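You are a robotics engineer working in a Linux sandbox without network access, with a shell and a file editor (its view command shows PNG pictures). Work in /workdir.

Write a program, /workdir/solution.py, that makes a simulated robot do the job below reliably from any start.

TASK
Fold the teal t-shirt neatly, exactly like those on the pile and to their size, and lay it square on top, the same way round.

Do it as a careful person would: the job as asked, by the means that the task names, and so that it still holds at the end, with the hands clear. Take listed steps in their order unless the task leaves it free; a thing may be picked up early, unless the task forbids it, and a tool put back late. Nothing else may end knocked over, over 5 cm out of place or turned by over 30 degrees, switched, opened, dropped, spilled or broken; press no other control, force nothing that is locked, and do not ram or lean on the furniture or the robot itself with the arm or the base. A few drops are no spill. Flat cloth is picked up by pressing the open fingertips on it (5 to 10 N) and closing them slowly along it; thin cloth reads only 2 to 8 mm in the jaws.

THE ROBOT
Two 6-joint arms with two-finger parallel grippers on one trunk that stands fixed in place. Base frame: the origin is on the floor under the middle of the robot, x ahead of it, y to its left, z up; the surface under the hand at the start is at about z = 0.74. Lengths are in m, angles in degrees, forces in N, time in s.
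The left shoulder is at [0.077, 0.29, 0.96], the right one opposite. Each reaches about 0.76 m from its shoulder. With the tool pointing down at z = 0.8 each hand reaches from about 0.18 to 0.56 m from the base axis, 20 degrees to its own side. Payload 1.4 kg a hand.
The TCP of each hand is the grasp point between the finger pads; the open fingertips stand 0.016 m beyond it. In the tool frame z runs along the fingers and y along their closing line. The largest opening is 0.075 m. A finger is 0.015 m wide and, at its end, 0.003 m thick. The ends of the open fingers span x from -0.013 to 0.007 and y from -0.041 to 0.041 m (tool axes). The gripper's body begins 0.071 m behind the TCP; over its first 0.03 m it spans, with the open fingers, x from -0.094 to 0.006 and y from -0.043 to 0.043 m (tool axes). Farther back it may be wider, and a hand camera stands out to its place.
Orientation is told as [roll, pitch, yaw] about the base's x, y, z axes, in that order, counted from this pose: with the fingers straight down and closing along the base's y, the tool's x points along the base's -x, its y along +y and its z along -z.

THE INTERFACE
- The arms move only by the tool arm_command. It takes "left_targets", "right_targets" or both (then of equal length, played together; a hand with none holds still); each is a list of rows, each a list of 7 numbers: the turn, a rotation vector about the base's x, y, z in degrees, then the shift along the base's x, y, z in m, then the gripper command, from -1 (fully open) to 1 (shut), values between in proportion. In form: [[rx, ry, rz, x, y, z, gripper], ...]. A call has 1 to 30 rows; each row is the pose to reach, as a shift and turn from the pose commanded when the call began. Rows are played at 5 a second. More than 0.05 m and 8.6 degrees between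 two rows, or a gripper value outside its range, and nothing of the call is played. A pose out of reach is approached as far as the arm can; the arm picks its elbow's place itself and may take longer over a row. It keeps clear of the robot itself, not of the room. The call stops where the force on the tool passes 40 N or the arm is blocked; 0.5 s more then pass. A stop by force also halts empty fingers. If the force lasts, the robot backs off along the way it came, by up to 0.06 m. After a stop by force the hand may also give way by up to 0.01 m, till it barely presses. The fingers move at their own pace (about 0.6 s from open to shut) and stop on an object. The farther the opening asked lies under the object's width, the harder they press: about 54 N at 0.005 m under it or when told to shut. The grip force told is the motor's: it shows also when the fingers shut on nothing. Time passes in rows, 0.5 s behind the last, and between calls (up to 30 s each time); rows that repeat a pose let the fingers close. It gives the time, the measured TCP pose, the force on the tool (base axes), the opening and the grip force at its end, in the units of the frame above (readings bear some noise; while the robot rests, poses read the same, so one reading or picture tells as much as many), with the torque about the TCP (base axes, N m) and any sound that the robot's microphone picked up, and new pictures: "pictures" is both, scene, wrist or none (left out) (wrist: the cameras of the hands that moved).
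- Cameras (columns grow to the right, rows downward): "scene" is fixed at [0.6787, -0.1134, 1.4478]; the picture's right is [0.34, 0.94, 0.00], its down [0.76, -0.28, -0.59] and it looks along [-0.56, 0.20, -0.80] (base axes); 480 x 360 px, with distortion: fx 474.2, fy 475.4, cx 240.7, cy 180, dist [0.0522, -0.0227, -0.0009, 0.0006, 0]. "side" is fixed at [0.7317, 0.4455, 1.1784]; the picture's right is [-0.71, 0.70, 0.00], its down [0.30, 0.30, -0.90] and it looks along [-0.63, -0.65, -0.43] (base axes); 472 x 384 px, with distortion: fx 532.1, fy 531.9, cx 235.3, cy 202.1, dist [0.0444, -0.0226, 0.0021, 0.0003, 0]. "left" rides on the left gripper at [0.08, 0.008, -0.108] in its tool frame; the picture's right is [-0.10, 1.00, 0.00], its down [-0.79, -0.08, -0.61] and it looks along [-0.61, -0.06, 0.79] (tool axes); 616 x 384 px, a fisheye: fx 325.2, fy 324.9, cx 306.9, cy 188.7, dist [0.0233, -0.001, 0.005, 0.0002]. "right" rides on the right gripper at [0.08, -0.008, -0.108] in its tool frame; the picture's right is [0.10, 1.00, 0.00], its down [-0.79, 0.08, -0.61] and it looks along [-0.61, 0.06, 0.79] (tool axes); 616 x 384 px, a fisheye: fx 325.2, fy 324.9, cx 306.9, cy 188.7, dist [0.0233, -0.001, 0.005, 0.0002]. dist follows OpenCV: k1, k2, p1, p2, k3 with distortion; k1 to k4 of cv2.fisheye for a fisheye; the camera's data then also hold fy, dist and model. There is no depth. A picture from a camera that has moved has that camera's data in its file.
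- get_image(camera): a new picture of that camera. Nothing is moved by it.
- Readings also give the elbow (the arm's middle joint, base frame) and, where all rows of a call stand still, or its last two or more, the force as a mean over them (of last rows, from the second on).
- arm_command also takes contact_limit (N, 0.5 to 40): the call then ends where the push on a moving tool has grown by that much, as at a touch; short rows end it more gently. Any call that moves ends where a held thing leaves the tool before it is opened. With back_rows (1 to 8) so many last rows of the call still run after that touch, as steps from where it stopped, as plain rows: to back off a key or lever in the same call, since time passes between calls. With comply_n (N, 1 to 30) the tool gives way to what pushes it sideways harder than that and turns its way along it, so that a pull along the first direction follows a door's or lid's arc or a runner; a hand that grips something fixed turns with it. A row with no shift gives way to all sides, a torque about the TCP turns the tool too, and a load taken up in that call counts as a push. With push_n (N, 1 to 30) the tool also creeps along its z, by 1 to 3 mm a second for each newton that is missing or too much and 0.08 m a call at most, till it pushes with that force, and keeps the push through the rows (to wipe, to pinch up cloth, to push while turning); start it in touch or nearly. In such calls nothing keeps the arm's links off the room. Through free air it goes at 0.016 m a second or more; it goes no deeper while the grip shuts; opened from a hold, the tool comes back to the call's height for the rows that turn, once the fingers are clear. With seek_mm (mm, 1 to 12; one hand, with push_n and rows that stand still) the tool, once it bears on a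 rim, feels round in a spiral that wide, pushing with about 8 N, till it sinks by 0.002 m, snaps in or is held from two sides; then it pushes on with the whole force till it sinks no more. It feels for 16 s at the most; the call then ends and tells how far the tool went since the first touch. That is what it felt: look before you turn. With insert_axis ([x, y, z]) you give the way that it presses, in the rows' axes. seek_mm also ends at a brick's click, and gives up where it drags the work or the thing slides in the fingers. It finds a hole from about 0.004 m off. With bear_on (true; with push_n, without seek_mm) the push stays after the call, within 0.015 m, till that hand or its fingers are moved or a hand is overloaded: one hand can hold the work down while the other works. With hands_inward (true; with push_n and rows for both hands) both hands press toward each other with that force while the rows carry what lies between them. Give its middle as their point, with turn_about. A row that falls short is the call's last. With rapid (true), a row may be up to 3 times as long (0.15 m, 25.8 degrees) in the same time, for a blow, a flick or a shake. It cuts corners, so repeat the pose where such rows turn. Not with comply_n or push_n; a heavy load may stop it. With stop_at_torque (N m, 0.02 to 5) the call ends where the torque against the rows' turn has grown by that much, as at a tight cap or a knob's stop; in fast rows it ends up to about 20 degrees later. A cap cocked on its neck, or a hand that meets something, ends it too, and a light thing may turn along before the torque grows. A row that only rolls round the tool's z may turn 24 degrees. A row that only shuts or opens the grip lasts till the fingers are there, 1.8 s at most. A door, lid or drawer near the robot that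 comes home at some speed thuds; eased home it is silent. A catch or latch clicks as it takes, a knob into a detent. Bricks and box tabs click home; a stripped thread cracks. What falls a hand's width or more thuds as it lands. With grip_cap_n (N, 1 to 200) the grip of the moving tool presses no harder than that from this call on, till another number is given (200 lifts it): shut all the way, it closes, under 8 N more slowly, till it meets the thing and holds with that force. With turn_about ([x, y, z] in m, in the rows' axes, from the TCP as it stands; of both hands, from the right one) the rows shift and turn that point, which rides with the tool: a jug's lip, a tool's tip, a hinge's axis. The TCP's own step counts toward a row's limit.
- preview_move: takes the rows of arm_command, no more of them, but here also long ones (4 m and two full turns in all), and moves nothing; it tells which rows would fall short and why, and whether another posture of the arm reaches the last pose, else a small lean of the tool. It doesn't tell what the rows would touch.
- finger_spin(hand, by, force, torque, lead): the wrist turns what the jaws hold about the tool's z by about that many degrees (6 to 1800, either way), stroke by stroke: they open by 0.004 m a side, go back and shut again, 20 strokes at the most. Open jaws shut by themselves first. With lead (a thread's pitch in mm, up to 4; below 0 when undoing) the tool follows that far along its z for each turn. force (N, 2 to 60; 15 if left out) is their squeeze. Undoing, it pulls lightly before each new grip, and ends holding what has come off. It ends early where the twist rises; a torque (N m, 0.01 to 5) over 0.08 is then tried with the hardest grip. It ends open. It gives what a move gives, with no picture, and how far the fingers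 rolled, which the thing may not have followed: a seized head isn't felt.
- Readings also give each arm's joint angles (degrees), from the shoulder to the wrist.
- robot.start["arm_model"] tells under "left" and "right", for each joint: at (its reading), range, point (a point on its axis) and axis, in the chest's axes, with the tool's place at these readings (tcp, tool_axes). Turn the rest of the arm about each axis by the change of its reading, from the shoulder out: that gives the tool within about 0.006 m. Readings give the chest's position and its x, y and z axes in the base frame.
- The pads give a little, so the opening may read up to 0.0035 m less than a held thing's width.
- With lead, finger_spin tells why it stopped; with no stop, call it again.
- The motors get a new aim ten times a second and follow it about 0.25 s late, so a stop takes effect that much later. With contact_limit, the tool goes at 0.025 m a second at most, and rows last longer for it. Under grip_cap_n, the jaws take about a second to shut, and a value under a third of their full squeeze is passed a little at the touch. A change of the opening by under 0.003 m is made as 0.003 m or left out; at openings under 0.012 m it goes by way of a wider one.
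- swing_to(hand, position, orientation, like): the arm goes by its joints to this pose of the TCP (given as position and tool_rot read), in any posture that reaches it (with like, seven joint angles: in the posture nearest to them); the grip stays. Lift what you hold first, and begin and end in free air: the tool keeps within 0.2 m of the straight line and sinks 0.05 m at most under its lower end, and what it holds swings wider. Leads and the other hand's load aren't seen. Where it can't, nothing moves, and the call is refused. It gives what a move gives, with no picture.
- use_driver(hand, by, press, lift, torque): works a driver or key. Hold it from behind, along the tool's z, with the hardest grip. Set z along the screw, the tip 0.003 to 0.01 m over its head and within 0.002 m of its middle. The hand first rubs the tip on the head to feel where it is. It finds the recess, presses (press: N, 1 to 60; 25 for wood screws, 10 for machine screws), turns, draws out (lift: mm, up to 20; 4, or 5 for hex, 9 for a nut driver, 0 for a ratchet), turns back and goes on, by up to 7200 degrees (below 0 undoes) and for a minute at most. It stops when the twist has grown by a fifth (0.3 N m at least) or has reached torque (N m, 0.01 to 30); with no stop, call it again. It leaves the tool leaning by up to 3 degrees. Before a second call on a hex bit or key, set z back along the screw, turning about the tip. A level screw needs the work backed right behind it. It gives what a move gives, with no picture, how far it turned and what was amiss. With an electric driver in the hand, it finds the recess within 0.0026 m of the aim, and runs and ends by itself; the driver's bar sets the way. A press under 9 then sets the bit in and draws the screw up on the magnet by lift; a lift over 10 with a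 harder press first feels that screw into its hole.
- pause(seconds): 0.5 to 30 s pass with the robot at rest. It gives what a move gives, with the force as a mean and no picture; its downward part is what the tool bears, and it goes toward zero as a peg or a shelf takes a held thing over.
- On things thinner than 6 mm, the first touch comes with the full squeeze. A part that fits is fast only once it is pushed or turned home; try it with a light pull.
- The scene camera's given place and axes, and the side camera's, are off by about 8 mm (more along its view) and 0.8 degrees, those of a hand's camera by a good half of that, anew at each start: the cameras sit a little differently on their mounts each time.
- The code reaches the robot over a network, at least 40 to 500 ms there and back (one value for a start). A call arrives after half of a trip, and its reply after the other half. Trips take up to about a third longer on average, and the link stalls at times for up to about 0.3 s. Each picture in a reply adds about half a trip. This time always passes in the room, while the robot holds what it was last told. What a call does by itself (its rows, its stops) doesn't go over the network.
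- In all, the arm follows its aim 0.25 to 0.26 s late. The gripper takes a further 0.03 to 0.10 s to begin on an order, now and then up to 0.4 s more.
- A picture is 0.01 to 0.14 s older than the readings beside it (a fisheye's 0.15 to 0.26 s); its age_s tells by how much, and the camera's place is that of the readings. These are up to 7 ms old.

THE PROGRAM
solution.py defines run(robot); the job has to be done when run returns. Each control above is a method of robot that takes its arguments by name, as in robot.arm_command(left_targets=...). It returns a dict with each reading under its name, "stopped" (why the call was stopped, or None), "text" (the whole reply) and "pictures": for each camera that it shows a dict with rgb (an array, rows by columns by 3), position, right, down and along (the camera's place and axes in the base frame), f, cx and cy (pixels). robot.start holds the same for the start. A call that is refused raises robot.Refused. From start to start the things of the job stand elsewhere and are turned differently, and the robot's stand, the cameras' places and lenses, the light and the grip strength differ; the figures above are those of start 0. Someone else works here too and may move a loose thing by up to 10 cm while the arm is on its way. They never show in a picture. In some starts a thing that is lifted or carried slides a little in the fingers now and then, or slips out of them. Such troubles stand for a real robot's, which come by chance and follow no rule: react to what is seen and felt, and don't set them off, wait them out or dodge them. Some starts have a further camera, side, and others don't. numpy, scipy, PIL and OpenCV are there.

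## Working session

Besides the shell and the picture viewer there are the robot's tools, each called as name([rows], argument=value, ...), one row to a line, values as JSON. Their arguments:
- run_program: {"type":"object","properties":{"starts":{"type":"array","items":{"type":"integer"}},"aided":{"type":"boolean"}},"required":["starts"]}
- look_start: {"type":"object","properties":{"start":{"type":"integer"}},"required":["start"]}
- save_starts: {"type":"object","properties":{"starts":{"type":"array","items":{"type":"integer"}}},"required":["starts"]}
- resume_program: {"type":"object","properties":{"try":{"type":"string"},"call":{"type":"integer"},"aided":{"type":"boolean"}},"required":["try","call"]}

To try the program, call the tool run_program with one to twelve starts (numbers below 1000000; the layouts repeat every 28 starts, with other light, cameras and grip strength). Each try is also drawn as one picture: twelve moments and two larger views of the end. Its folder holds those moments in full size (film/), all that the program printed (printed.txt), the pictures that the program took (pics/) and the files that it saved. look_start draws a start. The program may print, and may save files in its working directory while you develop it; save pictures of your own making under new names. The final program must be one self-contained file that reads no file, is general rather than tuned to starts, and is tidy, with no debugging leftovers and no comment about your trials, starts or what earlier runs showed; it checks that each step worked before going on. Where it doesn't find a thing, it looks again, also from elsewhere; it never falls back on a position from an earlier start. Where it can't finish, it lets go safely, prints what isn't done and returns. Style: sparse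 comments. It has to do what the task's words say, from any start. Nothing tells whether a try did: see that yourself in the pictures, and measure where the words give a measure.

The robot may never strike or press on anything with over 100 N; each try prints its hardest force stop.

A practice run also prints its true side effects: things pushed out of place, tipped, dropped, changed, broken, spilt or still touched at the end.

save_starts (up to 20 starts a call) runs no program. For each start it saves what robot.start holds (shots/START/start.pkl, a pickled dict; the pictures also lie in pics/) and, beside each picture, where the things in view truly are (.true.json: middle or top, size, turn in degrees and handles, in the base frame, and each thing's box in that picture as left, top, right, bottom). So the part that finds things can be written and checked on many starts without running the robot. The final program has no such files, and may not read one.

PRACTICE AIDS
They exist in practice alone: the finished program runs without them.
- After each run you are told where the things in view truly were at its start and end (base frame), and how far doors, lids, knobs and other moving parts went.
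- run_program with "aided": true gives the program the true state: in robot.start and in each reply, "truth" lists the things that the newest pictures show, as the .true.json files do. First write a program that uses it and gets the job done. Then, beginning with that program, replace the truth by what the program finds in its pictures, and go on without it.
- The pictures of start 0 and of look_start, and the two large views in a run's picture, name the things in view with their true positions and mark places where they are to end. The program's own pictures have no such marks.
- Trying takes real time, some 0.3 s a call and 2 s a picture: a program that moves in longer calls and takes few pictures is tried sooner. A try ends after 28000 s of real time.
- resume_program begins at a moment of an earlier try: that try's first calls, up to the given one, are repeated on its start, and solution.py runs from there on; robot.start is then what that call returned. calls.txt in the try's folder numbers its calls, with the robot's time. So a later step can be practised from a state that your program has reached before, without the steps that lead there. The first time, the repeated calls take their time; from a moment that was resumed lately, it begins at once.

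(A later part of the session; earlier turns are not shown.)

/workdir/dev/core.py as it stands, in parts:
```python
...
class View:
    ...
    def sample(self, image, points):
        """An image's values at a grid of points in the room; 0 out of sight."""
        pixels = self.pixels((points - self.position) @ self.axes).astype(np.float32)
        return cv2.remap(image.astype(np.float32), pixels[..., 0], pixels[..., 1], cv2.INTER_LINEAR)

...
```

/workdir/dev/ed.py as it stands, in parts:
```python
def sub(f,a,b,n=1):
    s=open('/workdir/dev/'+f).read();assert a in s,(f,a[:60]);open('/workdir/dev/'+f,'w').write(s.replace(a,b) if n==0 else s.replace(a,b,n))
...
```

```bash
cd /workdir/dev; cat core.py motion.py
```

```text
"""Fold the teal t-shirt like those on the pile and lay it on top of them."""
import functools
import itertools

import cv2
import numpy as np
from scipy.optimize import least_squares
from scipy.spatial.transform import Rotation

HANDS = ("left", "right")
SIDE = {"left": 1, "right": -1}
UP = np.array([0.0, 0.0, 1.0])
TOOL_DOWN = np.diag([-1.0, 1.0, -1.0])
TABLE = 0.74
CLOTH = TABLE + 0.002
TIP = 0.016
FULL_OPENING = 0.075
JOINTS = [0, 1, 3, 4, 5, 6]
JOINT_STIFFNESS = np.array([80.0, 80.0, 80.0, 10.0, 10.0, 10.0])

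# The shirt's left half: u runs from the hem to the collar, v to the left.
HALF_PATTERN = np.array([[0, .1665], [.260, .165], [.245, .2045], [.332, .2585], [.342, .253],
                         [.397, .153], [.429, .074], [.443, .052], [.431, .033], [.427, 0]])
PATTERN = np.vstack([HALF_PATTERN, HALF_PATTERN[-2::-1] * [1, -1]])
SHOULDER, NECK = 0.421, 0.427
FOLDED = np.array([0.21, 0.18])


class Unfinished(Exception):
    pass


# ---------------------------------------------------------------- geometry

def turn(vector):
    return Rotation.from_rotvec(vector).as_matrix()


def turn_vector(matrix):
    return Rotation.from_matrix(matrix).as_rotvec()


def orientation(roll, pitch, yaw):
    return Rotation.from_euler("xyz", [roll, pitch, yaw], degrees=True).as_matrix() @ TOOL_DOWN


def wrap(angle):
    return (angle + np.pi) % (2 * np.pi) - np.pi


def nearest_edge(points, polygon):
    """Signed distance to a clockwise polygon (outside positive) and the outward normal there."""
    step = np.roll(polygon, -1, 0) - polygon
    rel = points[:, None] - polygon
    along = np.clip((rel * step).sum(2) / (step * step).sum(1), 0, 1)
    off = rel - along[..., None] * step
    beside = (rel[..., 1] < 0) != (rel[..., 1] < step[:, 1])
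    ahead = (rel[..., 1] * step[:, 0] - rel[..., 0] * step[:, 1]) * step[:, 1] > 0
    inside = (beside & ahead).sum(1) % 2 == 1
    k = np.linalg.norm(off, axis=2).argmin(1)
    off, step = off[np.arange(len(points)), k], step[k]
    normal = np.c_[-step[:, 1], step[:, 0]] / np.linalg.norm(step, axis=1)[:, None]
    return np.linalg.norm(off, axis=1) * np.where(inside, -1, 1), normal


def box(length, width):
    return np.array([[0, width / 2], [length, width / 2], [length, -width / 2], [0, -width / 2]])


class Frame:
    """A place and heading on the table."""

    def __init__(self, x, y, angle):
        self.origin, self.angle = np.array([x, y, 0.0]), angle
        self.axes = turn(angle * UP)

    def at(self, u, v, z=TABLE):
        return self.origin + self.axes @ [u, v, z]

    def world(self, local):
        return np.asarray(local) @ self.axes[:2, :2].T + self.origin[:2]

    def local(self, points):
        return (np.asarray(points)[..., :2] - self.origin[:2]) @ self.axes[:2, :2]

    def grid(self, u, v, z):
        u, v = np.meshgrid(u, v, indexing="ij")
        return np.dstack([self.world(np.dstack([u, v])), np.full_like(u, z)])

    def moved(self, u, v, angle=0.0):
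        return Frame(*self.at(u, v)[:2], self.angle + angle)

    def tool(self, yaw=0.0, lean=0.0, roll=0.0):
        """Tool orientation in degrees: lean is about the closing line, roll about the finger's width."""
        return self.axes @ orientation(roll, -lean, yaw)

    def gap(self, other, points):
        return np.linalg.norm(self.world(points) - other.world(points), axis=1).max()


# ---------------------------------------------------------------- arms

class Arm:
    """Kinematics of one arm, as its motors read and as it truly stands."""

    # Joint offsets, shift of the base, turn and shift of the camera on its mount.
    SPREAD = np.array([.012, .02, .02, .05, .04, .05] + [.015] * 3 + [.008] * 3 + [.004] * 3)

    def __init__(self, start, hand):
        model, chest = start["arm_model"][hand], np.array(start["chest position"])
        self.hand = hand
        self.home = np.radians(model["at"])[JOINTS]
        self.range = np.radians(model["range"])[JOINTS] + [0.035, -0.035]
        self.range[2, 0] = np.radians(38)  # a straighter elbow upsets the arm
        self.points = np.array(model["point"])[JOINTS] + chest
        self.axes = np.array(model["axis"], float)[JOINTS]
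        self.axes /= np.linalg.norm(self.axes, axis=1)[:, None]
        self.tcp = np.array(model["tcp"]) + chest
        self.tool = Rotation.from_matrix(np.array(model["tool_axes"]).T).as_matrix()
        self.errors = np.zeros(15)
        picture = start["pictures"][hand]
        position, axes = self.forward(self.joints(start))[:2]
        self.mount = axes.T @ (picture["position"] - position), axes.T @ picture_axes(picture)

    def joints(self, reply):
        return np.radians(reply[self.hand + "_joint angles"])[JOINTS]

    def forward(self, q):
        """TCP, tool axes and Jacobian for joint angles."""
        axes, shift, points, directions = np.eye(3), np.zeros(3), [], []
        for point, axis, step in zip(self.points, self.axes, turn(self.axes * (q - self.home)[:, None])):
            points.append(axes @ point + shift)
            directions.append(axes @ axis)
            shift, axes = shift + axes @ (point - step @ point), axes @ step
        tcp = axes @ self.tcp + shift
        return tcp, axes @ self.tool, np.vstack([np.cross(directions, tcp - points).T, np.transpose(directions)])

    def true_pose(self, q, errors=None):
        errors = self.errors if errors is None else errors
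        position, axes, _ = self.forward(q + errors[:6])
        return position + errors[6:9], axes

    def true_mount(self, errors):
        return self.mount[0] + errors[12:15], turn(errors[9:12]) @ self.mount[1]

    def camera(self, q, errors=None):
        errors = self.errors if errors is None else errors
        position, axes = self.true_pose(q, errors)
        shift, tilt = self.true_mount(errors)
        return position + axes @ shift, axes @ tilt

    def solve(self, position, axes, q=None):
        """Joint readings at which the tool truly has this pose, and the miss in place and turn; the turn yields first."""
        if q is None:
            out = position - self.points[0]
            q = np.array([np.arctan2(out[1], out[0]) * self.axes[0, 2], 0.4, 1.7, 0.7, np.pi / 2, 0])
        for i in range(30):
            here, facing, jacobian = self.forward(q + self.errors[:6])
            miss = np.r_[position - here - self.errors[6:9], turn_vector(axes @ facing.T)]
            weight = np.repeat([1, 0.2 if i < 14 else 0.04], 3)
            if np.linalg.norm(weight * miss) < 1e-4:
                break
            jacobian = jacobian * weight[:, None]
            pull = jacobian.T @ (weight * miss)
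            jacobian[:, np.where(pull > 0, q >= self.range[:, 1], q <= self.range[:, 0])] = 0
            step = np.linalg.solve(jacobian.T @ jacobian + 5e-5 * np.eye(6), jacobian.T @ (weight * miss))
            q = np.clip(q + step * 0.4 / max(0.4, np.abs(step).max()), *self.range.T)
        return q, np.linalg.norm(miss[:3]), np.linalg.norm(miss[3:])

    def one_row(self, start, end):
        (here, before, _), (there, after, _) = self.forward(start), self.forward(end)
        return np.linalg.norm(there - here) < 0.0495 and np.linalg.norm(turn_vector(after @ before.T)) < np.radians(8.3)

    def reaches(self, position, axes):
        return max(self.solve(position, axes)[1:]) < 0.005


# ---------------------------------------------------------------- pictures

def picture_axes(picture):
    return Rotation.from_matrix(np.array([picture[k] for k in ("right", "down", "along")]).T).as_matrix()


class View:
    """A hand camera's picture with the camera's true pose."""

    def __init__(self, reply, arm):
        picture = reply["pictures"][arm.hand]
        self.arm, self.q, self.rgb = arm, arm.joints(reply), picture["rgb"]
        self.focal = np.array([picture["f"], picture["fy"]])
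        self.centre = np.array([picture["cx"], picture["cy"]])
        self.lens = np.r_[np.asarray(picture["dist"])[::-1], 1]
        r, g, b = np.moveaxis(cv2.GaussianBlur(self.rgb.astype(np.float32), (0, 0), 0.8), 2, 0)
        self.teal = (g - r > 0.16 * (g + r) + 3) & (g > 0.85 * b)
        self.grey, self.warmth = (r + g + b) / 3, (r - b) / (r + b + 1)
        self.wood = (self.warmth > 0.07) & (r > g) & (r > 45)
        self.rim = self.rays(self.rim_pixels())

    @property
    def position(self):
        return self.arm.camera(self.q)[0]

    @property
    def axes(self):
        return self.arm.camera(self.q)[1]

    def rays(self, pixels):
        m = (pixels - self.centre) / self.focal
        radius = np.linalg.norm(m, axis=1) + 1e-12
        angle = radius
        for _ in range(6):
            angle = radius / np.polyval(self.lens, angle ** 2)
        return np.c_[m * (np.sin(angle) / radius)[:, None], np.cos(angle)]

    def pixels(self, local):
        radius = np.linalg.norm(local[..., :2], axis=-1) + 1e-12
        angle = np.arctan2(radius, local[..., 2])
        return local[..., :2] * (angle * np.polyval(self.lens, angle ** 2) / radius)[..., None] * self.focal + self.centre

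    def sample(self, image, points):
        """An image's values at a grid of points in the room; 0 out of sight."""
        pixels = self.pixels((points - self.position) @ self.axes).astype(np.float32)
        return cv2.remap(image.astype(np.float32), pixels[..., 0], pixels[..., 1], cv2.INTER_LINEAR)

    def rim_at(self, z):
        """Where the rays along the cloth's rim meet a level, and the way there from the camera."""
        rays = self.rim @ self.axes.T
        rays = rays[rays[:, 2] < -0.2]
        way = rays * (z - self.position[2]) / rays[:, 2:]
        return self.position + way, way

    def rim_pixels(self):
        """Sub-pixel points where teal cloth borders on the wooden table."""
        mask = cv2.morphologyEx(self.teal.astype(np.uint8), cv2.MORPH_OPEN, np.ones((3, 3), np.uint8))
        contours = [c[:, 0] for c in cv2.findContours(mask, cv2.RETR_EXTERNAL, cv2.CHAIN_APPROX_NONE)[0] if len(c) > 60]
        if not contours:
            return np.zeros((0, 2))
        points = np.vstack(contours)[::3]
        soft = cv2.GaussianBlur(mask.astype(np.float32), (0, 0), 2.0)
        outward = -np.stack([cv2.Sobel(soft, cv2.CV_32F, *d)[points[:, 1], points[:, 0]] for d in ((1, 0), (0, 1))], 1)
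        outward /= np.linalg.norm(outward, axis=1)[:, None] + 1e-9
        steps = np.arange(-3, 6.01, 0.5)
        lines = (points[:, None] + steps[:, None] * outward[:, None]).astype(np.float32)

        def across(image):
            return cv2.remap(image.astype(np.float32), lines[..., 0], lines[..., 1], cv2.INTER_LINEAR)

        good = (across(self.wood)[:, -4:].min(1) > 0.5) & (across(self.teal)[:, 0] > 0.5)
        red = across(cv2.GaussianBlur(self.rgb[..., 0].astype(np.float32), (0, 0), 0.6))
        low, high = red[:, :3].mean(1, keepdims=True), red[:, -4:].mean(1, keepdims=True)
        edge = steps[-1] + 0.25 - 0.5 * np.clip((red - low) / np.maximum(high - low, 10), 0, 1).sum(1)
        return (points + edge[:, None] * outward)[good]

    def fingertips(self):
        """Pairs of an open fingertip's place in the tool frame and the ray on which it is seen."""
        light = cv2.GaussianBlur(self.rgb.max(2).astype(np.float32), (0, 0), 0.7)
        found = []
        for y in (-0.040, 0.040):
            tip = np.array([0.0045, y, TIP])
            column, row = self.pixels((tip - self.arm.mount[0]) @ self.arm.mount[1]).astype(int) - 40
            window = light[row:row + 90, column:column + 80]
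            dark, behind = np.percentile(window, 5), np.percentile(window[:10], 30)
            labels = cv2.connectedComponents((window < (dark + behind) / 2).astype(np.uint8))[1]
            rows, columns = np.nonzero(labels == np.bincount(labels[-1][labels[-1] > 0], minlength=2).argmax())
            if behind > 2 * dark and len(rows) and rows.min() > 3:
                pixel = [columns[rows <= rows.min() + 2].mean() + column, rows.min() + row - 0.5]
                found.append((tip, self.rays(np.array([pixel]))[0]))
        return found


def table_grid(step, z):
    return Frame(0, 0, 0).grid(np.arange(0, 1, step), np.arange(-0.85, 0.85, step), z)


def covered(grid, polygon, margin=0.0):
    return nearest_edge(grid[..., :2].reshape(-1, 2), polygon)[0].reshape(grid.shape[:-1]) < margin


class Cover:
    """A map of one level: 1 where the views show teal cloth, -1 where the table, 0 where neither."""

    STEP = 0.006

    def __init__(self, views, z, leave_out=None):
        self.grid = table_grid(self.STEP, z)
        teal, wood = (sum(v.sample(getattr(v, kind), self.grid) for v in views) for kind in ("teal", "wood"))
        self.cloth = (teal - wood) / np.maximum(teal + wood, 1)
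        if leave_out is not None:
            self.cloth[covered(self.grid, leave_out, 0.02) & (self.cloth > 0)] = 0

    def find(self, polygon, degrees):
        """The frame in which a polygon best covers cloth with bare table round it, and a score up to 1."""
        size, middle = 57, (polygon.min(0) + polygon.max(0)) / 2
        cloth, best = np.pad(self.cloth, size).astype(np.float32), (None, -np.inf)
        for angle in np.radians(degrees):
            corners = Frame(0, 0, angle).world(polygon - middle) / self.STEP + size
            inside = cv2.fillPoly(np.zeros((2 * size + 1,) * 2, np.uint8), [np.int32(corners[:, ::-1].round())], 1)
            kernel = 2.0 * inside - cv2.dilate(inside, cv2.getStructuringElement(cv2.MORPH_ELLIPSE, (11, 11)))
            scores = cv2.matchTemplate(cloth, kernel.astype(np.float32), cv2.TM_CCORR) / np.abs(kernel).sum()
            i, j = np.unravel_index(scores.argmax(), scores.shape)
            if scores[i, j] > best[1]:
                best = Frame(*self.grid[i, j, :2], angle).moved(*-middle), scores[i, j]
        return best

    def misfit(self, polygon):
        """The area of bare table inside a polygon and of cloth round it."""
        off = nearest_edge(self.grid[..., :2].reshape(-1, 2), polygon)[0].reshape(self.cloth.shape)
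        wrong = (off < -0.01) & (self.cloth < -0.5) | (off > 0.01) & (off < 0.2) & (self.cloth > 0.5)
        return wrong.sum() * self.STEP ** 2


def rims(views, z, leave_out=None):
    points, way = (np.concatenate(part) for part in zip(*(v.rim_at(z) for v in views)))
    keep = slice(None) if leave_out is None else ~covered(points, leave_out, 0.015)
    return points[keep], way[keep]


def fit_shape(rim, outline, frame, sizes=(), slack=(), thickness=0.0, top_only=False):
    """Fits a frame and the sizes of outline(*sizes) to rim points; None if there are too few."""
    points, way = rim
    off, outward = nearest_edge(frame.local(points), outline(*sizes))
    near = np.abs(off) < 0.05
    across = (outward * (way @ frame.axes)[:, :2]).sum(1)
    if top_only:
        near &= across > 0.03
    points, noise = points[near], (0.001 + 0.004 * np.linalg.norm(way, axis=1) + thickness * np.abs(across / way[:, 2]))[near]
    if len(points) < 40:
        return None

    def misses(x):
        off = nearest_edge(Frame(*x[:3]).local(points), outline(*x[3:]))[0]
        return np.r_[off / noise, (x[3:] - sizes) / slack]

    x, play = np.r_[frame.origin[:2], frame.angle, sizes], np.r_[1, 1, 1, 7 * np.array(slack)]
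    bounds = x - play, x + play
    for scale in (5, 1.5):
        x = least_squares(misses, x, bounds=bounds, loss="cauchy", f_scale=scale, x_scale=0.01, max_nfev=25).x
    return Frame(*x[:3]), x[3:]


# ---------------------------------------------------------------- calibration on the flat shirt

def camera_over_shirt(view, shirt):
    """The camera's pose in the shirt's frame from the outline alone, with its weight; None if too little fits."""
    position, axes = shirt.axes.T @ (view.position - shirt.origin), shirt.axes.T @ view.axes
    prior, drift = np.diag([1 / .06 ** 2] * 3 + [1 / .04 ** 2] * 3), np.zeros(6)
    for scale in np.r_[np.geomspace(0.04, 0.003, 14), [0.003] * 4]:
        rays = view.rim @ axes.T
        rays = rays[rays[:, 2] < -0.15]
        if len(rays) < 50:
            return None
        reach = (CLOTH - position[2]) / rays[:, 2]
        off, normal = nearest_edge((position + rays * reach[:, None])[:, :2], PATTERN)
        slope = np.c_[normal, -(normal * rays[:, :2]).sum(1) / rays[:, 2]]
        gain = 1 / (reach * np.linalg.norm(slope, axis=1))
        jacobian = np.c_[np.cross(rays, slope) * reach[:, None], slope] * gain[:, None]
        off = off * gain
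        weight = 1 / (1 + (off / scale) ** 2) ** 2 / scale ** 2
        information = jacobian.T @ (jacobian * weight[:, None])
        step = -np.linalg.solve(information + prior, jacobian.T @ (off * weight) + prior @ drift)
        position, axes, drift = position + step[3:], turn(step[:3]) @ axes, drift + step
    if (np.abs(off) < 0.004).sum() < max(50, 0.35 * len(off)):
        return None
    spread = np.linalg.inv(information + 0.01 * prior) + np.diag([.003 ** 2] * 3 + [.001 ** 2] * 3)
    return position, axes, np.linalg.cholesky(np.linalg.inv(spread)).T


def calibrate(arms, views, shirt):
    """Fits both arms' errors and the shirt's frame to the views; None if they disagree."""
    sightings = [(view, pose) for view in views if (pose := camera_over_shirt(view, shirt))]
    tips = [(view.arm.hand, *pair) for view in views for pair in view.fingertips()]

    def misses(x):
        errors, frame = dict(zip(HANDS, x[:30].reshape(2, 15))), Frame(*x[30:])
        parts = []
        for view, (position, axes, weight) in sightings:
            here, facing = view.arm.camera(view.q, errors[view.arm.hand])
            turned = turn_vector(frame.axes.T @ facing @ axes.T)
            parts.append(weight @ np.r_[turned, frame.axes.T @ (here - frame.origin) - position])
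        mounts = {hand: arms[hand].true_mount(errors[hand]) for hand in HANDS}
        for hand, tip, ray in tips:
            parts.append(np.cross(mounts[hand][1] @ ray, tip - mounts[hand][0]) / 0.001)
        return np.concatenate(parts + [errors[hand] / Arm.SPREAD for hand in HANDS])

    x = np.r_[np.zeros(30), shirt.origin[:2], shirt.angle]
    fit = least_squares(misses, x, loss="soft_l1", f_scale=2.0, x_scale=0.01, max_nfev=15)
    errors = np.linalg.norm(fit.fun[:6 * len(sightings)].reshape(-1, 6), axis=1)
    agreeing = [view.arm.hand for (view, _), error in zip(sightings, errors) if error < 6]
    note("calibration", errors.round(1))  # dev
    if min(agreeing.count(hand) for hand in HANDS) < 3 or (errors > 15).sum() > 1:
        return None
    for hand, errors in zip(HANDS, fit.x[:30].reshape(2, 15)):
        arms[hand].errors = errors
    return Frame(*fit.x[30:])


# ---------------------------------------------------------------- motion

class Aim:
    """Where the middle between the fingertips is to be, with the opening and the downward press."""

    # Balls round the camera and the gripper's corners: place from the fingertips, radius.
    BULGES = np.array([[.08, 0, -.124, .035]] + [[x, y, -.087, .012] for x in (-.094, .006) for y in (-.043, .043)])

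    WRIST = np.array([[0, 0, -back, .045] for back in (.05, .08, .12, .16, .2)])
    STAND = np.array([0.17, 0.86])  # x and z of the front edge of the robot's own stand

    def __init__(self, tip, axes, opening=FULL_OPENING, press=0.0):
        self.tip, self.axes, self.opening, self.press = np.asarray(tip, float), axes, opening, press

    @property
    def tcp(self):
        return self.tip - TIP * self.axes[:, 2]

    @property
    def underside(self):
        return self.tip[2] + (self.BULGES[:, :3] @ self.axes[2] - self.BULGES[:, 3]).min()

    @property
    def clears_stand(self):
        balls = np.vstack([self.BULGES, self.WRIST])
        beyond = np.maximum((self.tip + balls[:, :3] @ self.axes.T)[:, ::2] - self.STAND, 0)
        return (np.linalg.norm(beyond, axis=1) > balls[:, 3]).all()

    def but(self, shift=0.0, **changes):
        aim = Aim(**{**vars(self), **changes})
        aim.tip = aim.tip + shift
        return aim

    def tilted(self, axis, degrees):
        return self.but(axes=turn(np.radians(degrees) * axis) @ self.axes)

    def rows_to(self, other, pace):
        return max(np.linalg.norm(other.tcp - self.tcp) / pace,
                   np.degrees(np.linalg.norm(turn_vector(other.axes @ self.axes.T))) / max(7.5, 150 * pace) + abs(other.press - self.press) / 3.5)

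    def toward(self, other, t):
        axes = turn(t * turn_vector(other.axes @ self.axes.T)) @ self.axes
        return Aim(self.tip + t * (other.tip - self.tip), axes,
                   self.opening + t * (other.opening - self.opening), self.press + t * (other.press - self.press))


class Robot:
    """Moves the hands to true poses and keeps track of what they were last told."""

    LEEWAY = sorted(((lean, spin) for lean in range(0, 67, 3) for spin in range(-45, 46, 15)),
                    key=lambda pair: pair[0] + abs(pair[1]))

    def __init__(self, robot):
        self.robot, self.reply = robot, robot.start
        self.arms = {hand: Arm(robot.start, hand) for hand in HANDS}
        self.told = {hand: arm.joints(robot.start) for hand, arm in self.arms.items()}
        self.aims = {hand: self.pose(hand, self.told[hand]) for hand in HANDS}

    def pose(self, hand, q, opening=FULL_OPENING):
        position, axes = self.arms[hand].true_pose(q)
        return Aim(position + TIP * axes[:, 2], axes, opening)

    def where(self, hand):
        return self.pose(hand, self.arms[hand].joints(self.reply), self.opening(hand))

    def opening(self, hand):
        return self.reply[hand + "_gripper_width"]

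    def holds(self, hand):
        return self.opening(hand) > 0.001

    def refresh(self, hand, q=None):
        """Renews the hand's aim from joint angles that stand for its command."""
        self.told[hand] = self.told[hand] if q is None else q
        self.aims[hand] = self.pose(hand, self.told[hand], self.aims[hand].opening)

    def reaches(self, hand, aim, floor=TABLE):
        return aim.underside > floor and self.arms[hand].reaches(aim.tcp, aim.axes)

    def collides(self, *legs):
        rows = [{hand: (self.arms[hand].solve(aim.tcp, aim.axes)[0], aim) for hand, aim in leg.items()} for leg in legs]
        return "would meet" in self.robot.preview_move(**self.targets(rows))["text"]

    def stretched(self, hand, aim, floor=TABLE):
        """The aim, leaned away from the shoulder and spun no more than it takes to reach it; None if in vain."""
        hinge = np.cross(aim.tip - self.arms[hand].points[0], UP)
        for lean, spin in self.LEEWAY:
            trial = aim.tilted(aim.axes[:, 2], spin).tilted(hinge / np.linalg.norm(hinge), lean)
            if self.reaches(hand, trial, floor):
                return trial
        return None

    def near(self, hand, aim):
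        """A pose in free air that the hand reaches, as like the aim as can be."""
        rest = resting(hand).but(opening=aim.opening)
        return next(filter(None, (self.stretched(hand, aim.toward(rest, t)) for t in (0, 0.15, 0.3, 0.6))), rest)

    def steps(self, legs, pace):
        """Cuts legs, each {hand: aim} with an optional least number of rows, into rows of {hand: (joint angles, aim)}."""
        hands = [hand for hand in HANDS if any(hand in leg for leg in legs)]
        rows = [{hand: (self.told[hand], self.aims[hand]) for hand in hands}]
        for leg in legs:
            ends = {hand: (aim, leg.get(hand, aim)) for hand, (_, aim) in rows[-1].items()}
            count = int(np.ceil(max(leg.get("rows", 1), *(a.rows_to(b, pace) for a, b in ends.values()))))
            for i in range(1, count + 1):
                rows.append({})
                for hand, (start, goal) in ends.items():
                    arm, aim = self.arms[hand], start.toward(goal, i / count)
                    q, miss, _ = arm.solve(aim.tcp, aim.axes, rows[-2][hand][0])
                    rows[-1][hand] = q - aim.press * arm.forward(q)[2][2] / JOINT_STIFFNESS, aim
                    if i == count and miss > 0.02:
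                        raise Unfinished(f"the {hand} hand cannot reach {goal.tip.round(2)}")
        return rows

    def targets(self, rows):
        targets = {}
        for hand in rows[0]:
            origin, axes, _ = self.arms[hand].forward(self.told[hand])
            targets[hand + "_targets"] = lines = []
            for q, aim in (row[hand] for row in rows):
                position, facing, _ = self.arms[hand].forward(q)
                grip = np.clip(1 - 2 * aim.opening / FULL_OPENING, -1, 1)
                lines.append([*np.degrees(turn_vector(facing @ axes.T)).tolist(), *(position - origin).tolist(), float(grip)])
        return targets

    def play(self, rows, **options):
        """Plays the rows after the first, splitting any that are too long; False if the robot stopped or fell short."""
        queue, rows = rows[:0:-1], rows[:1]
        while queue:
            last, row = rows[-1], queue[-1]
            if all(self.arms[hand].one_row(last[hand][0], row[hand][0]) for hand in row):
                rows.append(queue.pop())
            else:
                queue.append({h: ((last[h][0] + row[h][0]) / 2, last[h][1].toward(row[h][1], 0.5)) for h in row})
        for part in np.array_split(rows[1:], (len(rows) + 28) // 30):
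            self.reply = self.robot.arm_command(**self.targets(part), **options)
            failed = self.reply["stopped"] or "out of reach" in self.reply["text"]
            for hand in part[-1]:
                self.told[hand], self.aims[hand] = part[-1][hand]
                if failed:
                    self.refresh(hand, self.arms[hand].joints(self.reply))
            if failed:
                return False
        return True

    def move(self, *legs, pace=0.04, **options):
        return self.play(self.steps(legs, pace), **options)

    def travel(self, aims):
        """Brings hands to their aims and any other to rest; a hand that is in the other's way goes first."""
        first = min(HANDS, key=lambda hand: (hand in aims, SIDE[hand] * self.aims[hand].tip[1]))
        if first not in aims and np.linalg.norm(self.aims[first].tip - resting(first).tip) > 0.04:
            self.fly({first: resting(first)})
        elif first in aims and SIDE[first] * self.aims[first].tip[1] < 0.03:
            self.fly({first: aims[first]})
        return self.fly(aims)

    def fly(self, aims):
        """Goes through free air by the joints, never below the straight way."""
        rows = [{hand: (self.told[hand], self.aims[hand]) for hand in aims}]
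        goals = {hand: self.arms[hand].solve(aim.tcp, aim.axes)[0] for hand, aim in aims.items()}
        count = int(np.ceil(max(2, *(self.aims[hand].rows_to(aim, 0.04) for hand, aim in aims.items()),
                                *(np.abs(q - self.told[hand]).max() / 0.14 for hand, q in goals.items()))))
        for t in np.arange(1, count + 1) / count:
            rows.append({})
            for hand, aim in aims.items():
                q = self.told[hand] + t * (goals[hand] - self.told[hand])
                pose = self.pose(hand, q, aim.opening)
                pose.tip[2] = max(pose.tip[2], self.aims[hand].toward(aim, t).tip[2])
                rows[-1][hand] = self.arms[hand].solve(pose.tcp, pose.axes, q)[0], pose
        return self.play(rows)

    def views(self, *hands):
        """Lets the hands come to rest in free air and gives their pictures."""
        self.move({**{hand: self.aims[hand] for hand in hands}, "rows": 2}, pictures="wrist")
        for hand in hands:
            if np.linalg.norm(self.where(hand).tip - self.aims[hand].tip) > 0.012:
                self.refresh(hand, self.arms[hand].joints(self.reply))
        return [View(self.reply, self.arms[hand]) for hand in hands]

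    def release(self):
        """Lowers whatever the hands hold till it touches down, then opens and lifts them."""
        shut = {hand: aim.but(press=0) for hand, aim in self.aims.items() if aim.opening < 0.01}
        if any(self.holds(hand) for hand in shut):
            self.move({hand: self.near(hand, aim.but(min(TABLE + 0.04 - aim.tip[2], 0) * UP)) for hand, aim in shut.items()}, contact_limit=12)
        low = {hand: aim.but(opening=FULL_OPENING, press=0) for hand, aim in self.aims.items() if hand in shut or aim.tip[2] < TABLE + 0.07}
        if low:
            self.move({**low, "rows": 3}, {hand: self.near(hand, aim.but(0.1 * UP)) for hand, aim in low.items()})

    def look(self, aims):
        self.travel({hand: self.near(hand, aim) for hand, aim in aims.items()})
        return self.views(*aims)


def resting(hand):
    return Aim([0.32, SIDE[hand] * 0.3, 0.97], TOOL_DOWN)
```

```bash
cd /workdir/dev; cat pile.py survey.py; cat devlog.py hooks.py var.py mk.py b.sh end.sh
```

```text
# ---------------------------------------------------------------- the pile and the table

class Pile:
    """The pile's top shirt: a frame at the middle of its lower fold that points to the collar, its size and height."""

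    def __init__(self, frame, size, top, views):
        self.frame, self.size, self.top = frame, size, top
        self.ink = ink_map(views, frame, size, top, -0.005)
        self.middle = frame.at(size[0] / 2, 0, top)
        self.outline = frame.world(box(*size))

    def shadow(self, views):
        """The outline of the table's part that the pile hides from these views."""
        corners = [self.outline] + [v.position[:2] + (self.outline - v.position[:2]) * (v.position[2] - TABLE)
                                    / max(v.position[2] - self.top, 0.05) for v in views]
        return cv2.convexHull(np.vstack(corners).astype(np.float32), clockwise=True)[:, 0].astype(float)

    def find_print(self, views, z):
        """How like the pile's print that on a level over it is, up to 1, and the frame that it gives."""
        found = []
        for angle in np.radians(np.arange(-24, 25, 2)):
            frame = self.frame.moved(self.size[0] / 2, 0, angle).moved(-self.size[0] / 2, 0)
            scores = cv2.matchTemplate(ink_map(views, frame, self.size, z, 0.055), self.ink, cv2.TM_CCOEFF_NORMED)
            shift = np.array(np.unravel_index(scores.argmax(), scores.shape)) * 0.002 - 0.06
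            found.append((scores.max(), frame.moved(*shift)))
        return max(found, key=lambda pair: pair[0])


def side_of(point):
    return "left" if point[1] > 0 else "right"


def print_on(view, points):
    """Where white print shows among points on teal cloth."""
    red = view.sample(view.rgb[..., 0], points)
    return (red > 2 * np.median(red) + 15) & (view.sample(view.warmth, points) < 0.8 * np.median(view.warmth[view.wood]))


def ink_map(views, frame, size, z, margin):
    grid = frame.grid(np.arange(-margin, size[0] + margin, 0.002), np.arange(-size[1] / 2 - margin, size[1] / 2 + margin, 0.002), z)
    return cv2.GaussianBlur(np.mean([print_on(view, grid) for view in views], 0).astype(np.float32), (0, 0), 1.5)


def views_over(robot, middle):
    """Two views down on a place, from either side of it."""
    hand = side_of(middle)
    out = middle - robot.arms[hand].points[0]
    frame = Frame(*middle[:2], np.arctan2(out[1], out[0]))
    return [robot.look({hand: Aim(frame.at(0, s * 0.02, middle[2] + 0.19), frame.tool(-90 * s, -8))})[0]
            for s in (SIDE[hand], -SIDE[hand])]


def level_of(views, middle):
    """The height at which two views of a place agree best."""
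    span = np.arange(-0.07, 0.07, 0.002)

    def likeness(z):
        a, b = (v.sample(v.grey, Frame(*middle[:2], 0).grid(span, span, z)) for v in views)
        both = (a > 0) & (b > 0)
        return np.corrcoef(a[both], b[both])[0, 1] if both.mean() > 0.2 else -1

    return max(np.arange(TABLE + 0.01, TABLE + 0.16, 0.002), key=likeness)


def measure_pile(views, middle, shirt):
    """The pile from two views down on it; None if it does not show."""
    top = level_of(views, middle)
    frame, score = Cover(views, top - 0.01, shirt).find(box(*FOLDED), np.arange(-90, 90, 4))
    fit = fit_shape(rims(views, top - 0.006), box, frame, FOLDED, (0.003, 0.003), top_only=True)
    note("pile", score, top, fit and fit[1])  # dev
    if score < 0.5 or fit is None:
        return None
    frame, size = fit
    u, v = np.arange(0.015, size[0] - 0.015, 0.002), np.arange(-0.07, 0.07, 0.002)
    ink = sum(print_on(view, frame.grid(u, v, top)) for view in views).sum(1)
    if ink @ (u - size[0] / 2) > 0:  # the print lies below the collar, toward the fold
        frame = frame.moved(size[0], 0, np.pi)
    return Pile(frame, size, top, views)


def find_pile(robot, views, shirt):
    """Looks for the pile beside the shirt's outline, from farther out each time."""
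    for y, yaw in ((0.36, 10), (0.5, 35), (0.2, 0)):
        views += robot.look({hand: Aim([0.28, SIDE[hand] * y, 1.0], orientation(0, 0, SIDE[hand] * yaw)) for hand in HANDS})
        frame, score = Cover(views, TABLE + 0.04, shirt).find(box(*FOLDED), np.arange(-90, 90, 10))
        middle = frame.at(FOLDED[0] / 2, 0, TABLE + 0.06)
        pile = score > 0.35 and measure_pile(views_over(robot, middle), middle, shirt)
        if pile:
            return pile
    raise Unfinished("the pile was not found")


class Table:
    """How far each place lies inside the table's top."""

    STEP = 0.005

    def __init__(self, views, shirt):
        grid, votes = table_grid(self.STEP, TABLE), 0
        for view in views:
            warm = view.warmth > 0.6 * np.percentile(view.warmth[view.wood], 75)
            kind = np.where(view.teal, 1, np.where(warm, 1, -1) * (view.grey > 70))
            votes = votes + view.sample(kind, grid) / np.linalg.norm(grid - view.position, axis=2) ** 3
        top = cv2.morphologyEx(np.uint8((votes > 0) | covered(grid, shirt)), cv2.MORPH_CLOSE, np.ones((5, 5), np.uint8))
        self.corner, self.depths = grid[0, 0, :2], self.STEP * cv2.distanceTransform(top, cv2.DIST_L2, 3)

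    def depth(self, points):
        cells = np.clip(np.round((points - self.corner) / self.STEP).astype(int), 0, np.array(self.depths.shape) - 1)
        return self.depths[cells[..., 0], cells[..., 1]]


# ---------------------------------------------------------------- finding the shirt

# Hand poses for the calibration: x, y on the hand's side, z, lean, twist.
SURVEY = [(.27, .14, .98, 0, 0), (.30, .11, .86, 0, 10), (.40, .27, .90, 0, 0), (.53, .24, .90, 25, 0), (.27, .20, .90, 18, -15)]


def facing(hand, target, x, y, z, lean, twist):
    """A pose on the hand's own side from which its camera faces a point."""
    tip = np.array([x, SIDE[hand] * y, z])
    out = tip - [0.06, SIDE[hand] * 0.3, z]
    bearing = np.arctan2(out[1], out[0])
    heading = np.arctan2(*(target[:2] - tip[:2])[::-1]) + SIDE[hand] * np.radians(twist)
    heading = bearing + np.clip(wrap(heading - bearing), -1.9, 1.9)
    return Aim(tip, turn(heading * UP) @ TOOL_DOWN).tilted(np.cross(out, UP) / np.linalg.norm(out), lean)


def survey(robot):
    """Finds the flat shirt and calibrates both arms on its outline; gives its frame and the views."""
    views = [View(robot.reply, arm) for arm in robot.arms.values()]
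    for y in (0.14, 0.3, 0.2, None):
        shirt, score = Cover(views, CLOTH).find(PATTERN, np.arange(-180, 180, 6))
        if score > 0.5:
            for pose in SURVEY:
                views += robot.look({hand: facing(hand, shirt.at(0.2, 0), *pose) for hand in HANDS})
            shirt = calibrate(robot.arms, views, shirt)
            for hand in HANDS:
                robot.refresh(hand)
            if shirt:
                return shirt, views
        if y:
            views = robot.look({hand: Aim([0.28, SIDE[hand] * y, 1.0], TOOL_DOWN) for hand in HANDS})
    raise Unfinished("no flat teal t-shirt was found")


def flat():
    return PATTERN


def one_side(low, high):
    return np.vstack([[0, low], [SHOULDER, high], PATTERN[7:]])


def both_sides(start, low, high, collar):
    return np.vstack([[start, low], [SHOULDER, high], PATTERN[7:12] + [0, collar], [SHOULDER, -high], [start, -low]])


# The stages of the fold: outline, its sizes and their slack, the height of the rim.
STAGES = {"flat": (flat, (), (), CLOTH),
          "one side": (one_side, (.093, .093), (.005, .005), CLOTH + .002),
          "strip": (both_sides, (0, .093, .093, 0), (.003, .005, .005, .003), CLOTH + .006),
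          "packet": (both_sides, (.22, .09, .09, 0), (.005, .004, .003, .002), CLOTH + .014)}


class Shirt:
    """The shirt as it lies: its stage, the frame of its flat pattern and its outline in that frame."""

    def __init__(self, stage, frame, sizes=()):
        self.stage, self.frame, self.sizes = stage, frame, sizes
        self.shape, self.level = STAGES[stage][0](*sizes), STAGES[stage][3]
        self.outline = frame.world(self.shape)
        self.centre = (self.shape[0, 0] + NECK) / 2
        self.middle = frame.at(self.centre, 0)

    def placed(self, middle, angle):
        return Shirt(self.stage, Frame(*middle[:2], angle).moved(-self.centre, 0), self.sizes)

    def still_there(self, views):
        """False if bare table shows where the shirt should lie."""
        cover = Cover(views, CLOTH)
        bare = (cover.cloth[covered(cover.grid, self.outline, -0.015)] < -0.5).sum() * cover.STEP ** 2
        note("still", round(bare * 1e4, 1))  # dev
        return bare < 0.001

    def face_up(self, views):
        grid = self.frame.grid(self.centre + np.arange(-0.07, 0.07, 0.002), np.arange(-0.06, 0.06, 0.002), TABLE + 0.025)
        ink = max(print_on(view, grid).mean() for view in views)
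        note("ink", round(ink, 3))  # dev
        return ink > 0.03


def recognise(views, pile, angle):
    """The stage that fits the views best, and the area that does not fit it."""
    hidden, found = pile.shadow(views), []
    for stage, (outline, sizes, slack, level) in STAGES.items():
        cover = Cover(views, level, hidden)
        frame, score = cover.find(outline(*sizes), np.degrees(angle) + np.arange(-40, 41, 4))
        fit = score > 0.3 and fit_shape(rims(views, level, hidden), outline, frame, sizes, slack, level - CLOTH)
        if fit:
            shirt = Shirt(stage, *fit)
            found.append((shirt, cover.misfit(shirt.outline)))
    note("stages", [(s.stage, round(m * 1e4)) for s, m in found])  # dev
    return min(found, key=lambda pair: pair[1], default=(None, np.inf))


def overview(robot, point):
    frame = Frame(*point[:2], 0)
    return robot.look({hand: Aim(frame.at(0, side * 0.19, 0.97), frame.tool(-80 * side)) for hand, side in SIDE.items()})


def locate(robot, pile, expected):
    """Looks at the shirt where it should be, then again over where it is."""
    for ahead in (-0.03, -0.03, -0.12, 0.06, -0.03):
        close = expected.stage == "packet" and ahead == -0.03
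        views = views_over(robot, expected.middle + 0.03 * UP) if close else overview(robot, expected.middle + [ahead, 0, 0])
        shirt, misfit = recognise(views, pile, expected.frame.angle)
        if shirt and misfit < 0.006 and np.linalg.norm(shirt.middle - expected.middle) < 0.13 and (close or shirt.stage != "packet"):
            picture(views, shirt, expected.frame)  # dev
            shirt.turned = shirt.stage == "packet" and shirt.face_up(views)
            return shirt
        expected = shirt or expected
    raise Unfinished("the shirt does not lie as any stage of the fold should")


import time as _time, pickle as _pickle
class Logged:
    def __init__(s,robot):
        s.r=robot;s.start=robot.start;s.Refused=robot.Refused;s.log=[('start',{},robot.start)];s.f=open('trace.txt','w');s.n=0
    def say(s,*a): print(*a,file=s.f,flush=True)
    def __getattr__(s,name):
        def call(**kw):
            t=_time.time();r=getattr(s.r,name)(**kw);s.n+=1;s.log.append((name,kw,r))
            line='#%d %s t=%s wall %.0f %s'%(s.n,name,r.get('t'),_time.time()-t,r.get('stopped') or '')
            for h in HANDS:
                if h+'_targets' in kw and name=='arm_command':
                    line+=' | %s n%d %s F%s w%.1f g%.0f'%(h[0],len(kw[h+'_targets']),np.round(r[h+'_position'],3).tolist(),np.round(r[h+'_contact_force']).astype(int).tolist(),r[h+'_gripper_width']*1e3,r[h+'_grip_force'])
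            for l in r['text'].split('\n'):
                k=l.split(':')[0]
                if not any(k.endswith(x) for x in ('position','tool_rot','force','torque','width','angles','elbow','axes','z of')) and k!='t': line+='\n      ! '+l[:250]
            s.say(line);return r
        return call
    def truth(s):
        for _,_,r in s.log[::-1]:
            for t in r.get('truth') or []:
                if t['name']=='teal t-shirt': return t
    def save(s): _pickle.dump(s.log,open('log.pkl','wb'))
def layout(robot):
    c=[t for t in robot.start['truth'] if t['name']=='teal t-shirt'][0]['centre'][:2]
    L=[[0.448,0.027],[0.503,0.077],[0.555,0.153],[0.432,0.071],[0.507,0.106],[0.485,0.113],[0.513,-0.094],[0.464,0.094],[0.537,0.097],[0.464,0.131],[0.484,0.074],[0.457,0.138],[0.48,-0.055],[0.474,0.005],[0.477,-0.042],[0.476,0.078],[0.574,0.123],[0.448,0.002],[0.487,0.001],[0.486,-0.007],[0.458,0.11],[0.516,0.046],[0.519,0.052],[0.537,0.06],[0.49,0.125],[0.423,-0.094],[0.44,0.122],[0.494,-0.035]]
    return int(np.linalg.norm(np.array(L)-c,axis=1).argmin())

def topview(views,frame,name,z=CLOTH,lines=(),half=0.28,top=0.5,low=-0.06):
    u,v=np.meshgrid(np.arange(top,low,-0.001),np.arange(half,-half,-0.001),indexing='ij')
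    P=np.dstack([frame.world(np.dstack([u,v])),np.full_like(u,z)]);ims=[]
    for w in views:
        im=w.sample(w.rgb,P).astype(np.uint8)[:,:,::-1].copy()
        for l in lines: cv2.polylines(im,[np.int32(np.c_[(half-np.array(l)[:,1])*1000,(top-np.array(l)[:,0])*1000])],True,(0,0,255),1)
        ims.append(im)
    cv2.imwrite(name+'.png',np.hstack(ims))
def tr(raw,frame,tag=''):
    t=raw.truth()
    if t: raw.say('TRUTH',tag,{k:((frame.local(np.array(v))*1000).round().astype(int).tolist() if k in('own_corners','neck') else v) for k,v in t.items() if k not in('name','corners','box')})
def run(raw):
    raw=Logged(raw);np.set_printoptions(suppress=True,linewidth=200,precision=4)
    try: experiment(raw)
    except Exception:
        import traceback;raw.say(traceback.format_exc());print(traceback.format_exc().strip().split("\n")[-1][-100:])
    finally: raw.save()

P={};RAW=[];SHOTS={}
def note(*a): RAW[0].say('>',*a)
def rect(view,frame,z,u0,u1,half,res=0.00125,lines=()):
    g=frame.grid(np.arange(u1,u0,-res),np.arange(half,-half,-res),z);im=view.sample(view.rgb,g).astype(np.uint8)[:,:,::-1].copy()
    for l in lines: cv2.polylines(im,[np.int32(np.c_[half-l[:,1],u1-l[:,0]]/res)],True,(0,0,255),1)
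    return im
def picture(views,shirt,frame):
    st=shirt.stage if shirt else 'none';f=shirt.frame if shirt else frame;z=shirt.level+0.004*(1+2*(st=='packet')) if shirt else CLOTH;L=[shirt.shape] if shirt else []
    u0,half={'packet':(0.16,0.14),'strip':(-0.04,0.14)}.get(st,(-0.04,0.3));res=0.001 if st=='packet' else 0.0016
    a,b=(rect(v,f,z,u0,0.47,half,res,L) for v in views);k=a.shape[1]//2;im=np.hstack([a[:,:k],b[:,k:]]) if st!='packet' else a
    if st=='packet': st=('up' if shirt.face_up(views) else 'packet')
    SHOTS[st+('+' if st in SHOTS else '')]=im;t=RAW[0].truth()
    if t and st in('strip','packet','up'): note('TRUE',st,t['top_z'],(f.local(np.array(t['own_corners']+[t['neck']]))*1e3).round().astype(int).tolist())
def eye(robot,h,p,target,lean):
    p=np.array(p);return robot.near(h,Aim(p,turn(np.arctan2(*(target-p)[1::-1])*UP)@orientation(0,-lean,0)))
def snapu(robot,h,name):
    r=robot.robot.get_image(camera=h);SHOTS[name]=r['pictures'][h]['rgb'][::-1,::-1,::-1][60:,128:488].copy()
def hanging(robot,hand,pile,name):
    if not P.get('watch'): return
    if name=='hang': return
    a=robot.aims[hand].tip
    robot.fly({'left':eye(robot,'left',[0.5,0.05,0.92],a,50)});snapu(robot,'left',name)
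def hold(robot,hand,pile):
    robot.move({hand:robot.aims[hand],'rows':2},pictures='wrist');v=View(robot.reply,robot.arms[hand]);t=RAW[0].truth()
    SHOTS['raw']=cv2.rotate(v.rgb[:,:,::-1].copy(),cv2.ROTATE_90_CLOCKWISE)
    SHOTS['hold']=rect(v,pile.frame,pile.top+0.03,-0.05,0.26,0.14,0.001,[box(*pile.size)])
    RAW[0].keep=(v,pile)
    if t: note('HOLD neck',(pile.frame.local(np.array(t['neck']))*1e3).round())
def ending(robot,pile,views):
    h=side_of(pile.middle)
    B=[box(*pile.size)];SHOTS['end']=np.hstack([rect(v,pile.frame,pile.top+0.02,-0.05,0.26,0.14,0.001,B) for v in views[:P.get('nv',1)]])
    m=pile.middle;robot.fly({h:robot.near(h,Aim([0.3,-0.5,1.05],TOOL_DOWN))})
    robot.fly({'left':eye(robot,'left',[m[0]+0.02,max(m[1]+0.24,-0.17),0.87],m,42)});snapu(robot,'left','side')
    t=RAW[0].truth()
    if t:
        p=max([t for _,_,r in RAW[0].log for t in r.get('truth') or [] if t['name'].startswith('folded')][::-1],key=lambda t:t['centre'][2])
        f=Frame(*p['centre'][:2],np.radians(p['yaw']+90));L=lambda k:(f.local(np.array(t[k]))*1e3).round().astype(int).tolist()
        note('PILEF',pile.frame.origin[:2].tolist(),pile.frame.angle,pile.size.tolist(),pile.top);note('PILE err',(f.local(pile.middle)*1e3).round(),np.degrees(wrap(pile.frame.angle-f.angle)).round(1),(pile.size*1e3).round(),round(pile.top,3))
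        note('TRUE end top',t['top_z'],'c',L('centre'),'neck',L('neck'),'cor',L('corners'),'own',L('own_corners'),t['lies_open'],'moved',(f.local(np.array(max([t for t in RAW[0].start['truth']+RAW[0].log[17][2].get('truth',[]) if t['name'].startswith('folded')],key=lambda t:t['centre'][2])['centre']))*-1e3).round())
def sheet():
    ims=[SHOTS[k] for k in P.get('show') or ('strip','packet','packet+','up','up+','ready','end','side') if k in SHOTS]
    if ims: cv2.imwrite('sheet.png',np.hstack([cv2.resize(i,(int(i.shape[1]*260/i.shape[0]),260),interpolation=cv2.INTER_AREA) for i in ims]))
def experiment(raw):
    RAW.append(raw);P.update(VARIANTS.get(None,{}));P.update(VARIANTS.get(number(raw),{}))
    robot=Robot(raw)
    try: fold_and_stack(robot)
    finally: sheet();_pickle.dump([(h,a.errors) for h,a in robot.arms.items()],open('errors.pkl','wb'))
VARIANTS={}
import sys,pickle,glob,os
keys={}
for f in glob.glob('/workdir/shots/*/start.pkl'):
    p=pickle.load(open(f,'rb'));keys[tuple(map(float,list(p['left_joint angles'][:4])+list(p['right_joint angles'][:4])))]=int(f.split('/')[-2])
src=''.join(open('/workdir/dev/'+n).read() for n in sys.argv[1:])
src+='\nKEYS=%r\ndef number(raw):\n    p=raw.start;k=np.array(list(p["left_joint angles"][:4])+list(p["right_joint angles"][:4]));return KEYS[min(KEYS,key=lambda c:np.abs(k-c).sum())]\n'%keys
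open('/workdir/solution.py','w').write(src);compile(src,'s','exec');print(len(keys),'keys')
cd /workdir/dev; python3 mk.py core.py motion.py pile.py survey.py job.py devlog.py hooks.py var.py
python3 sheets.py '^> (TRUE end|PILE err)' $1 | sed 's/own.*moved/mv/; s/> //; s/TRUE end //; s/PILE err //; s/, /,/g' | awk '{if($1!=p&&NR>1)print ""; if($1==p)$1=""; else p=$1; printf "%s ",$0}' | cut -c1-200; echo
```

```bash
cd /workdir/dev; cat > /tmp/e.py <<'EOF'
from ed import *
sub('pile.py','''    red = view.sample(view.rgb[..., 0], points)
    return (red > 2 * np.median(red) + 15) & (view.sample(view.warmth, points) < 0.8 * np.median(view.warmth[view.wood]))
''','''    red, cloth = view.sample(view.rgb[..., 0], points), view.sample(view.teal, points) > 0.5
    if not (cloth.any() and view.wood.any()):
        return np.zeros_like(cloth)
    return (red > 2 * np.median(red[cloth]) + 15) & (view.sample(view.warmth, points) < 0.8 * np.median(view.warmth[view.wood]))
''')
EOF
cat ed.py; PYTHONPATH=. python3 /tmp/e.py; echo "VARIANTS={None:{'nv':1,'show':('up','end','side')}}" > var.py; ./b.sh; cat sheets.py; cat piles.txt
```

```text
def sub(f,a,b,n=1):
    s=open('/workdir/dev/'+f).read();assert a in s,(f,a[:60]);open('/workdir/dev/'+f,'w').write(s.replace(a,b) if n==0 else s.replace(a,b,n))
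def between(f,a,b,new):
    s=open('/workdir/dev/'+f).read();i=s.index(a);j=s.index(b,i+1) if b else len(s);open('/workdir/dev/'+f,'w').write(s[:i]+new+s[j:])
46 keys
import sys,glob,os,re,cv2,numpy as np
R=sys.argv[2] if len(sys.argv)>2 else sorted(os.listdir("/workdir/runs"))[-1][:3];pat=sys.argv[1] if len(sys.argv)>1 else 'TRUE end|SHIRT (strip|packet)'
ds=sorted(glob.glob(f'/workdir/runs/{R}_start*'),key=lambda d:int(d.split('start')[1]));ims=[]
for d in ds:
    n=d.split('start')[1]
    if os.path.exists(d+'/trace.txt'):
        for l in open(d+'/trace.txt'):
            if re.search(pat+r'|Error|>.Unfinished',l): print(n,l.strip()[:210])
    if os.path.exists(d+'/sheet.png'):
        im=cv2.imread(d+'/sheet.png');cv2.putText(im,n,(3,18),0,0.7,(0,0,255),2);ims.append(im)
w=max(i.shape[1] for i in ims);c=max(1,2200//w);ims=[np.pad(i,((0,2),(0,w-i.shape[1]),(0,0))) for i in ims]
while len(ims)%c: ims.append(ims[0]*0)
cv2.imwrite('/tmp/g.png',np.vstack([np.hstack(ims[i:i+c]) for i in range(0,len(ims),c)]))
0(.368,-.428,-64) 1(.385,-.306,-118) 2(.562,-.273,-106) 3(.345,-.4,-115) 4(.398,-.348,-78) 5(.334,-.321,-74) 6(.525,-.467,-84) 7(.432,-.331,-116) 8(.505,-.303,-98) 9(.523,-.334,-98) 10(.34,-.431,-76) 11(.4,-.312,-107) 12(.416,-.481,-84) 13(.479,-.452,-64) 14(.459,-.471,-96) 15(.399,-.346,-87) 16(.559,-.318,-67) 17(.407,-.444,-76) 18(.435,-.43,-65) 19(.295,-.397,-90) 20(.356,-.314,-99) 21(.482,-.425,-104) 22(.488,-.308,-85) 23(.377,-.344,-91) 24(.476,-.351,-117) 25(.469,-.533,-109) 26(.401,-.319,-110) 27(.453,-.531,-67)
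```

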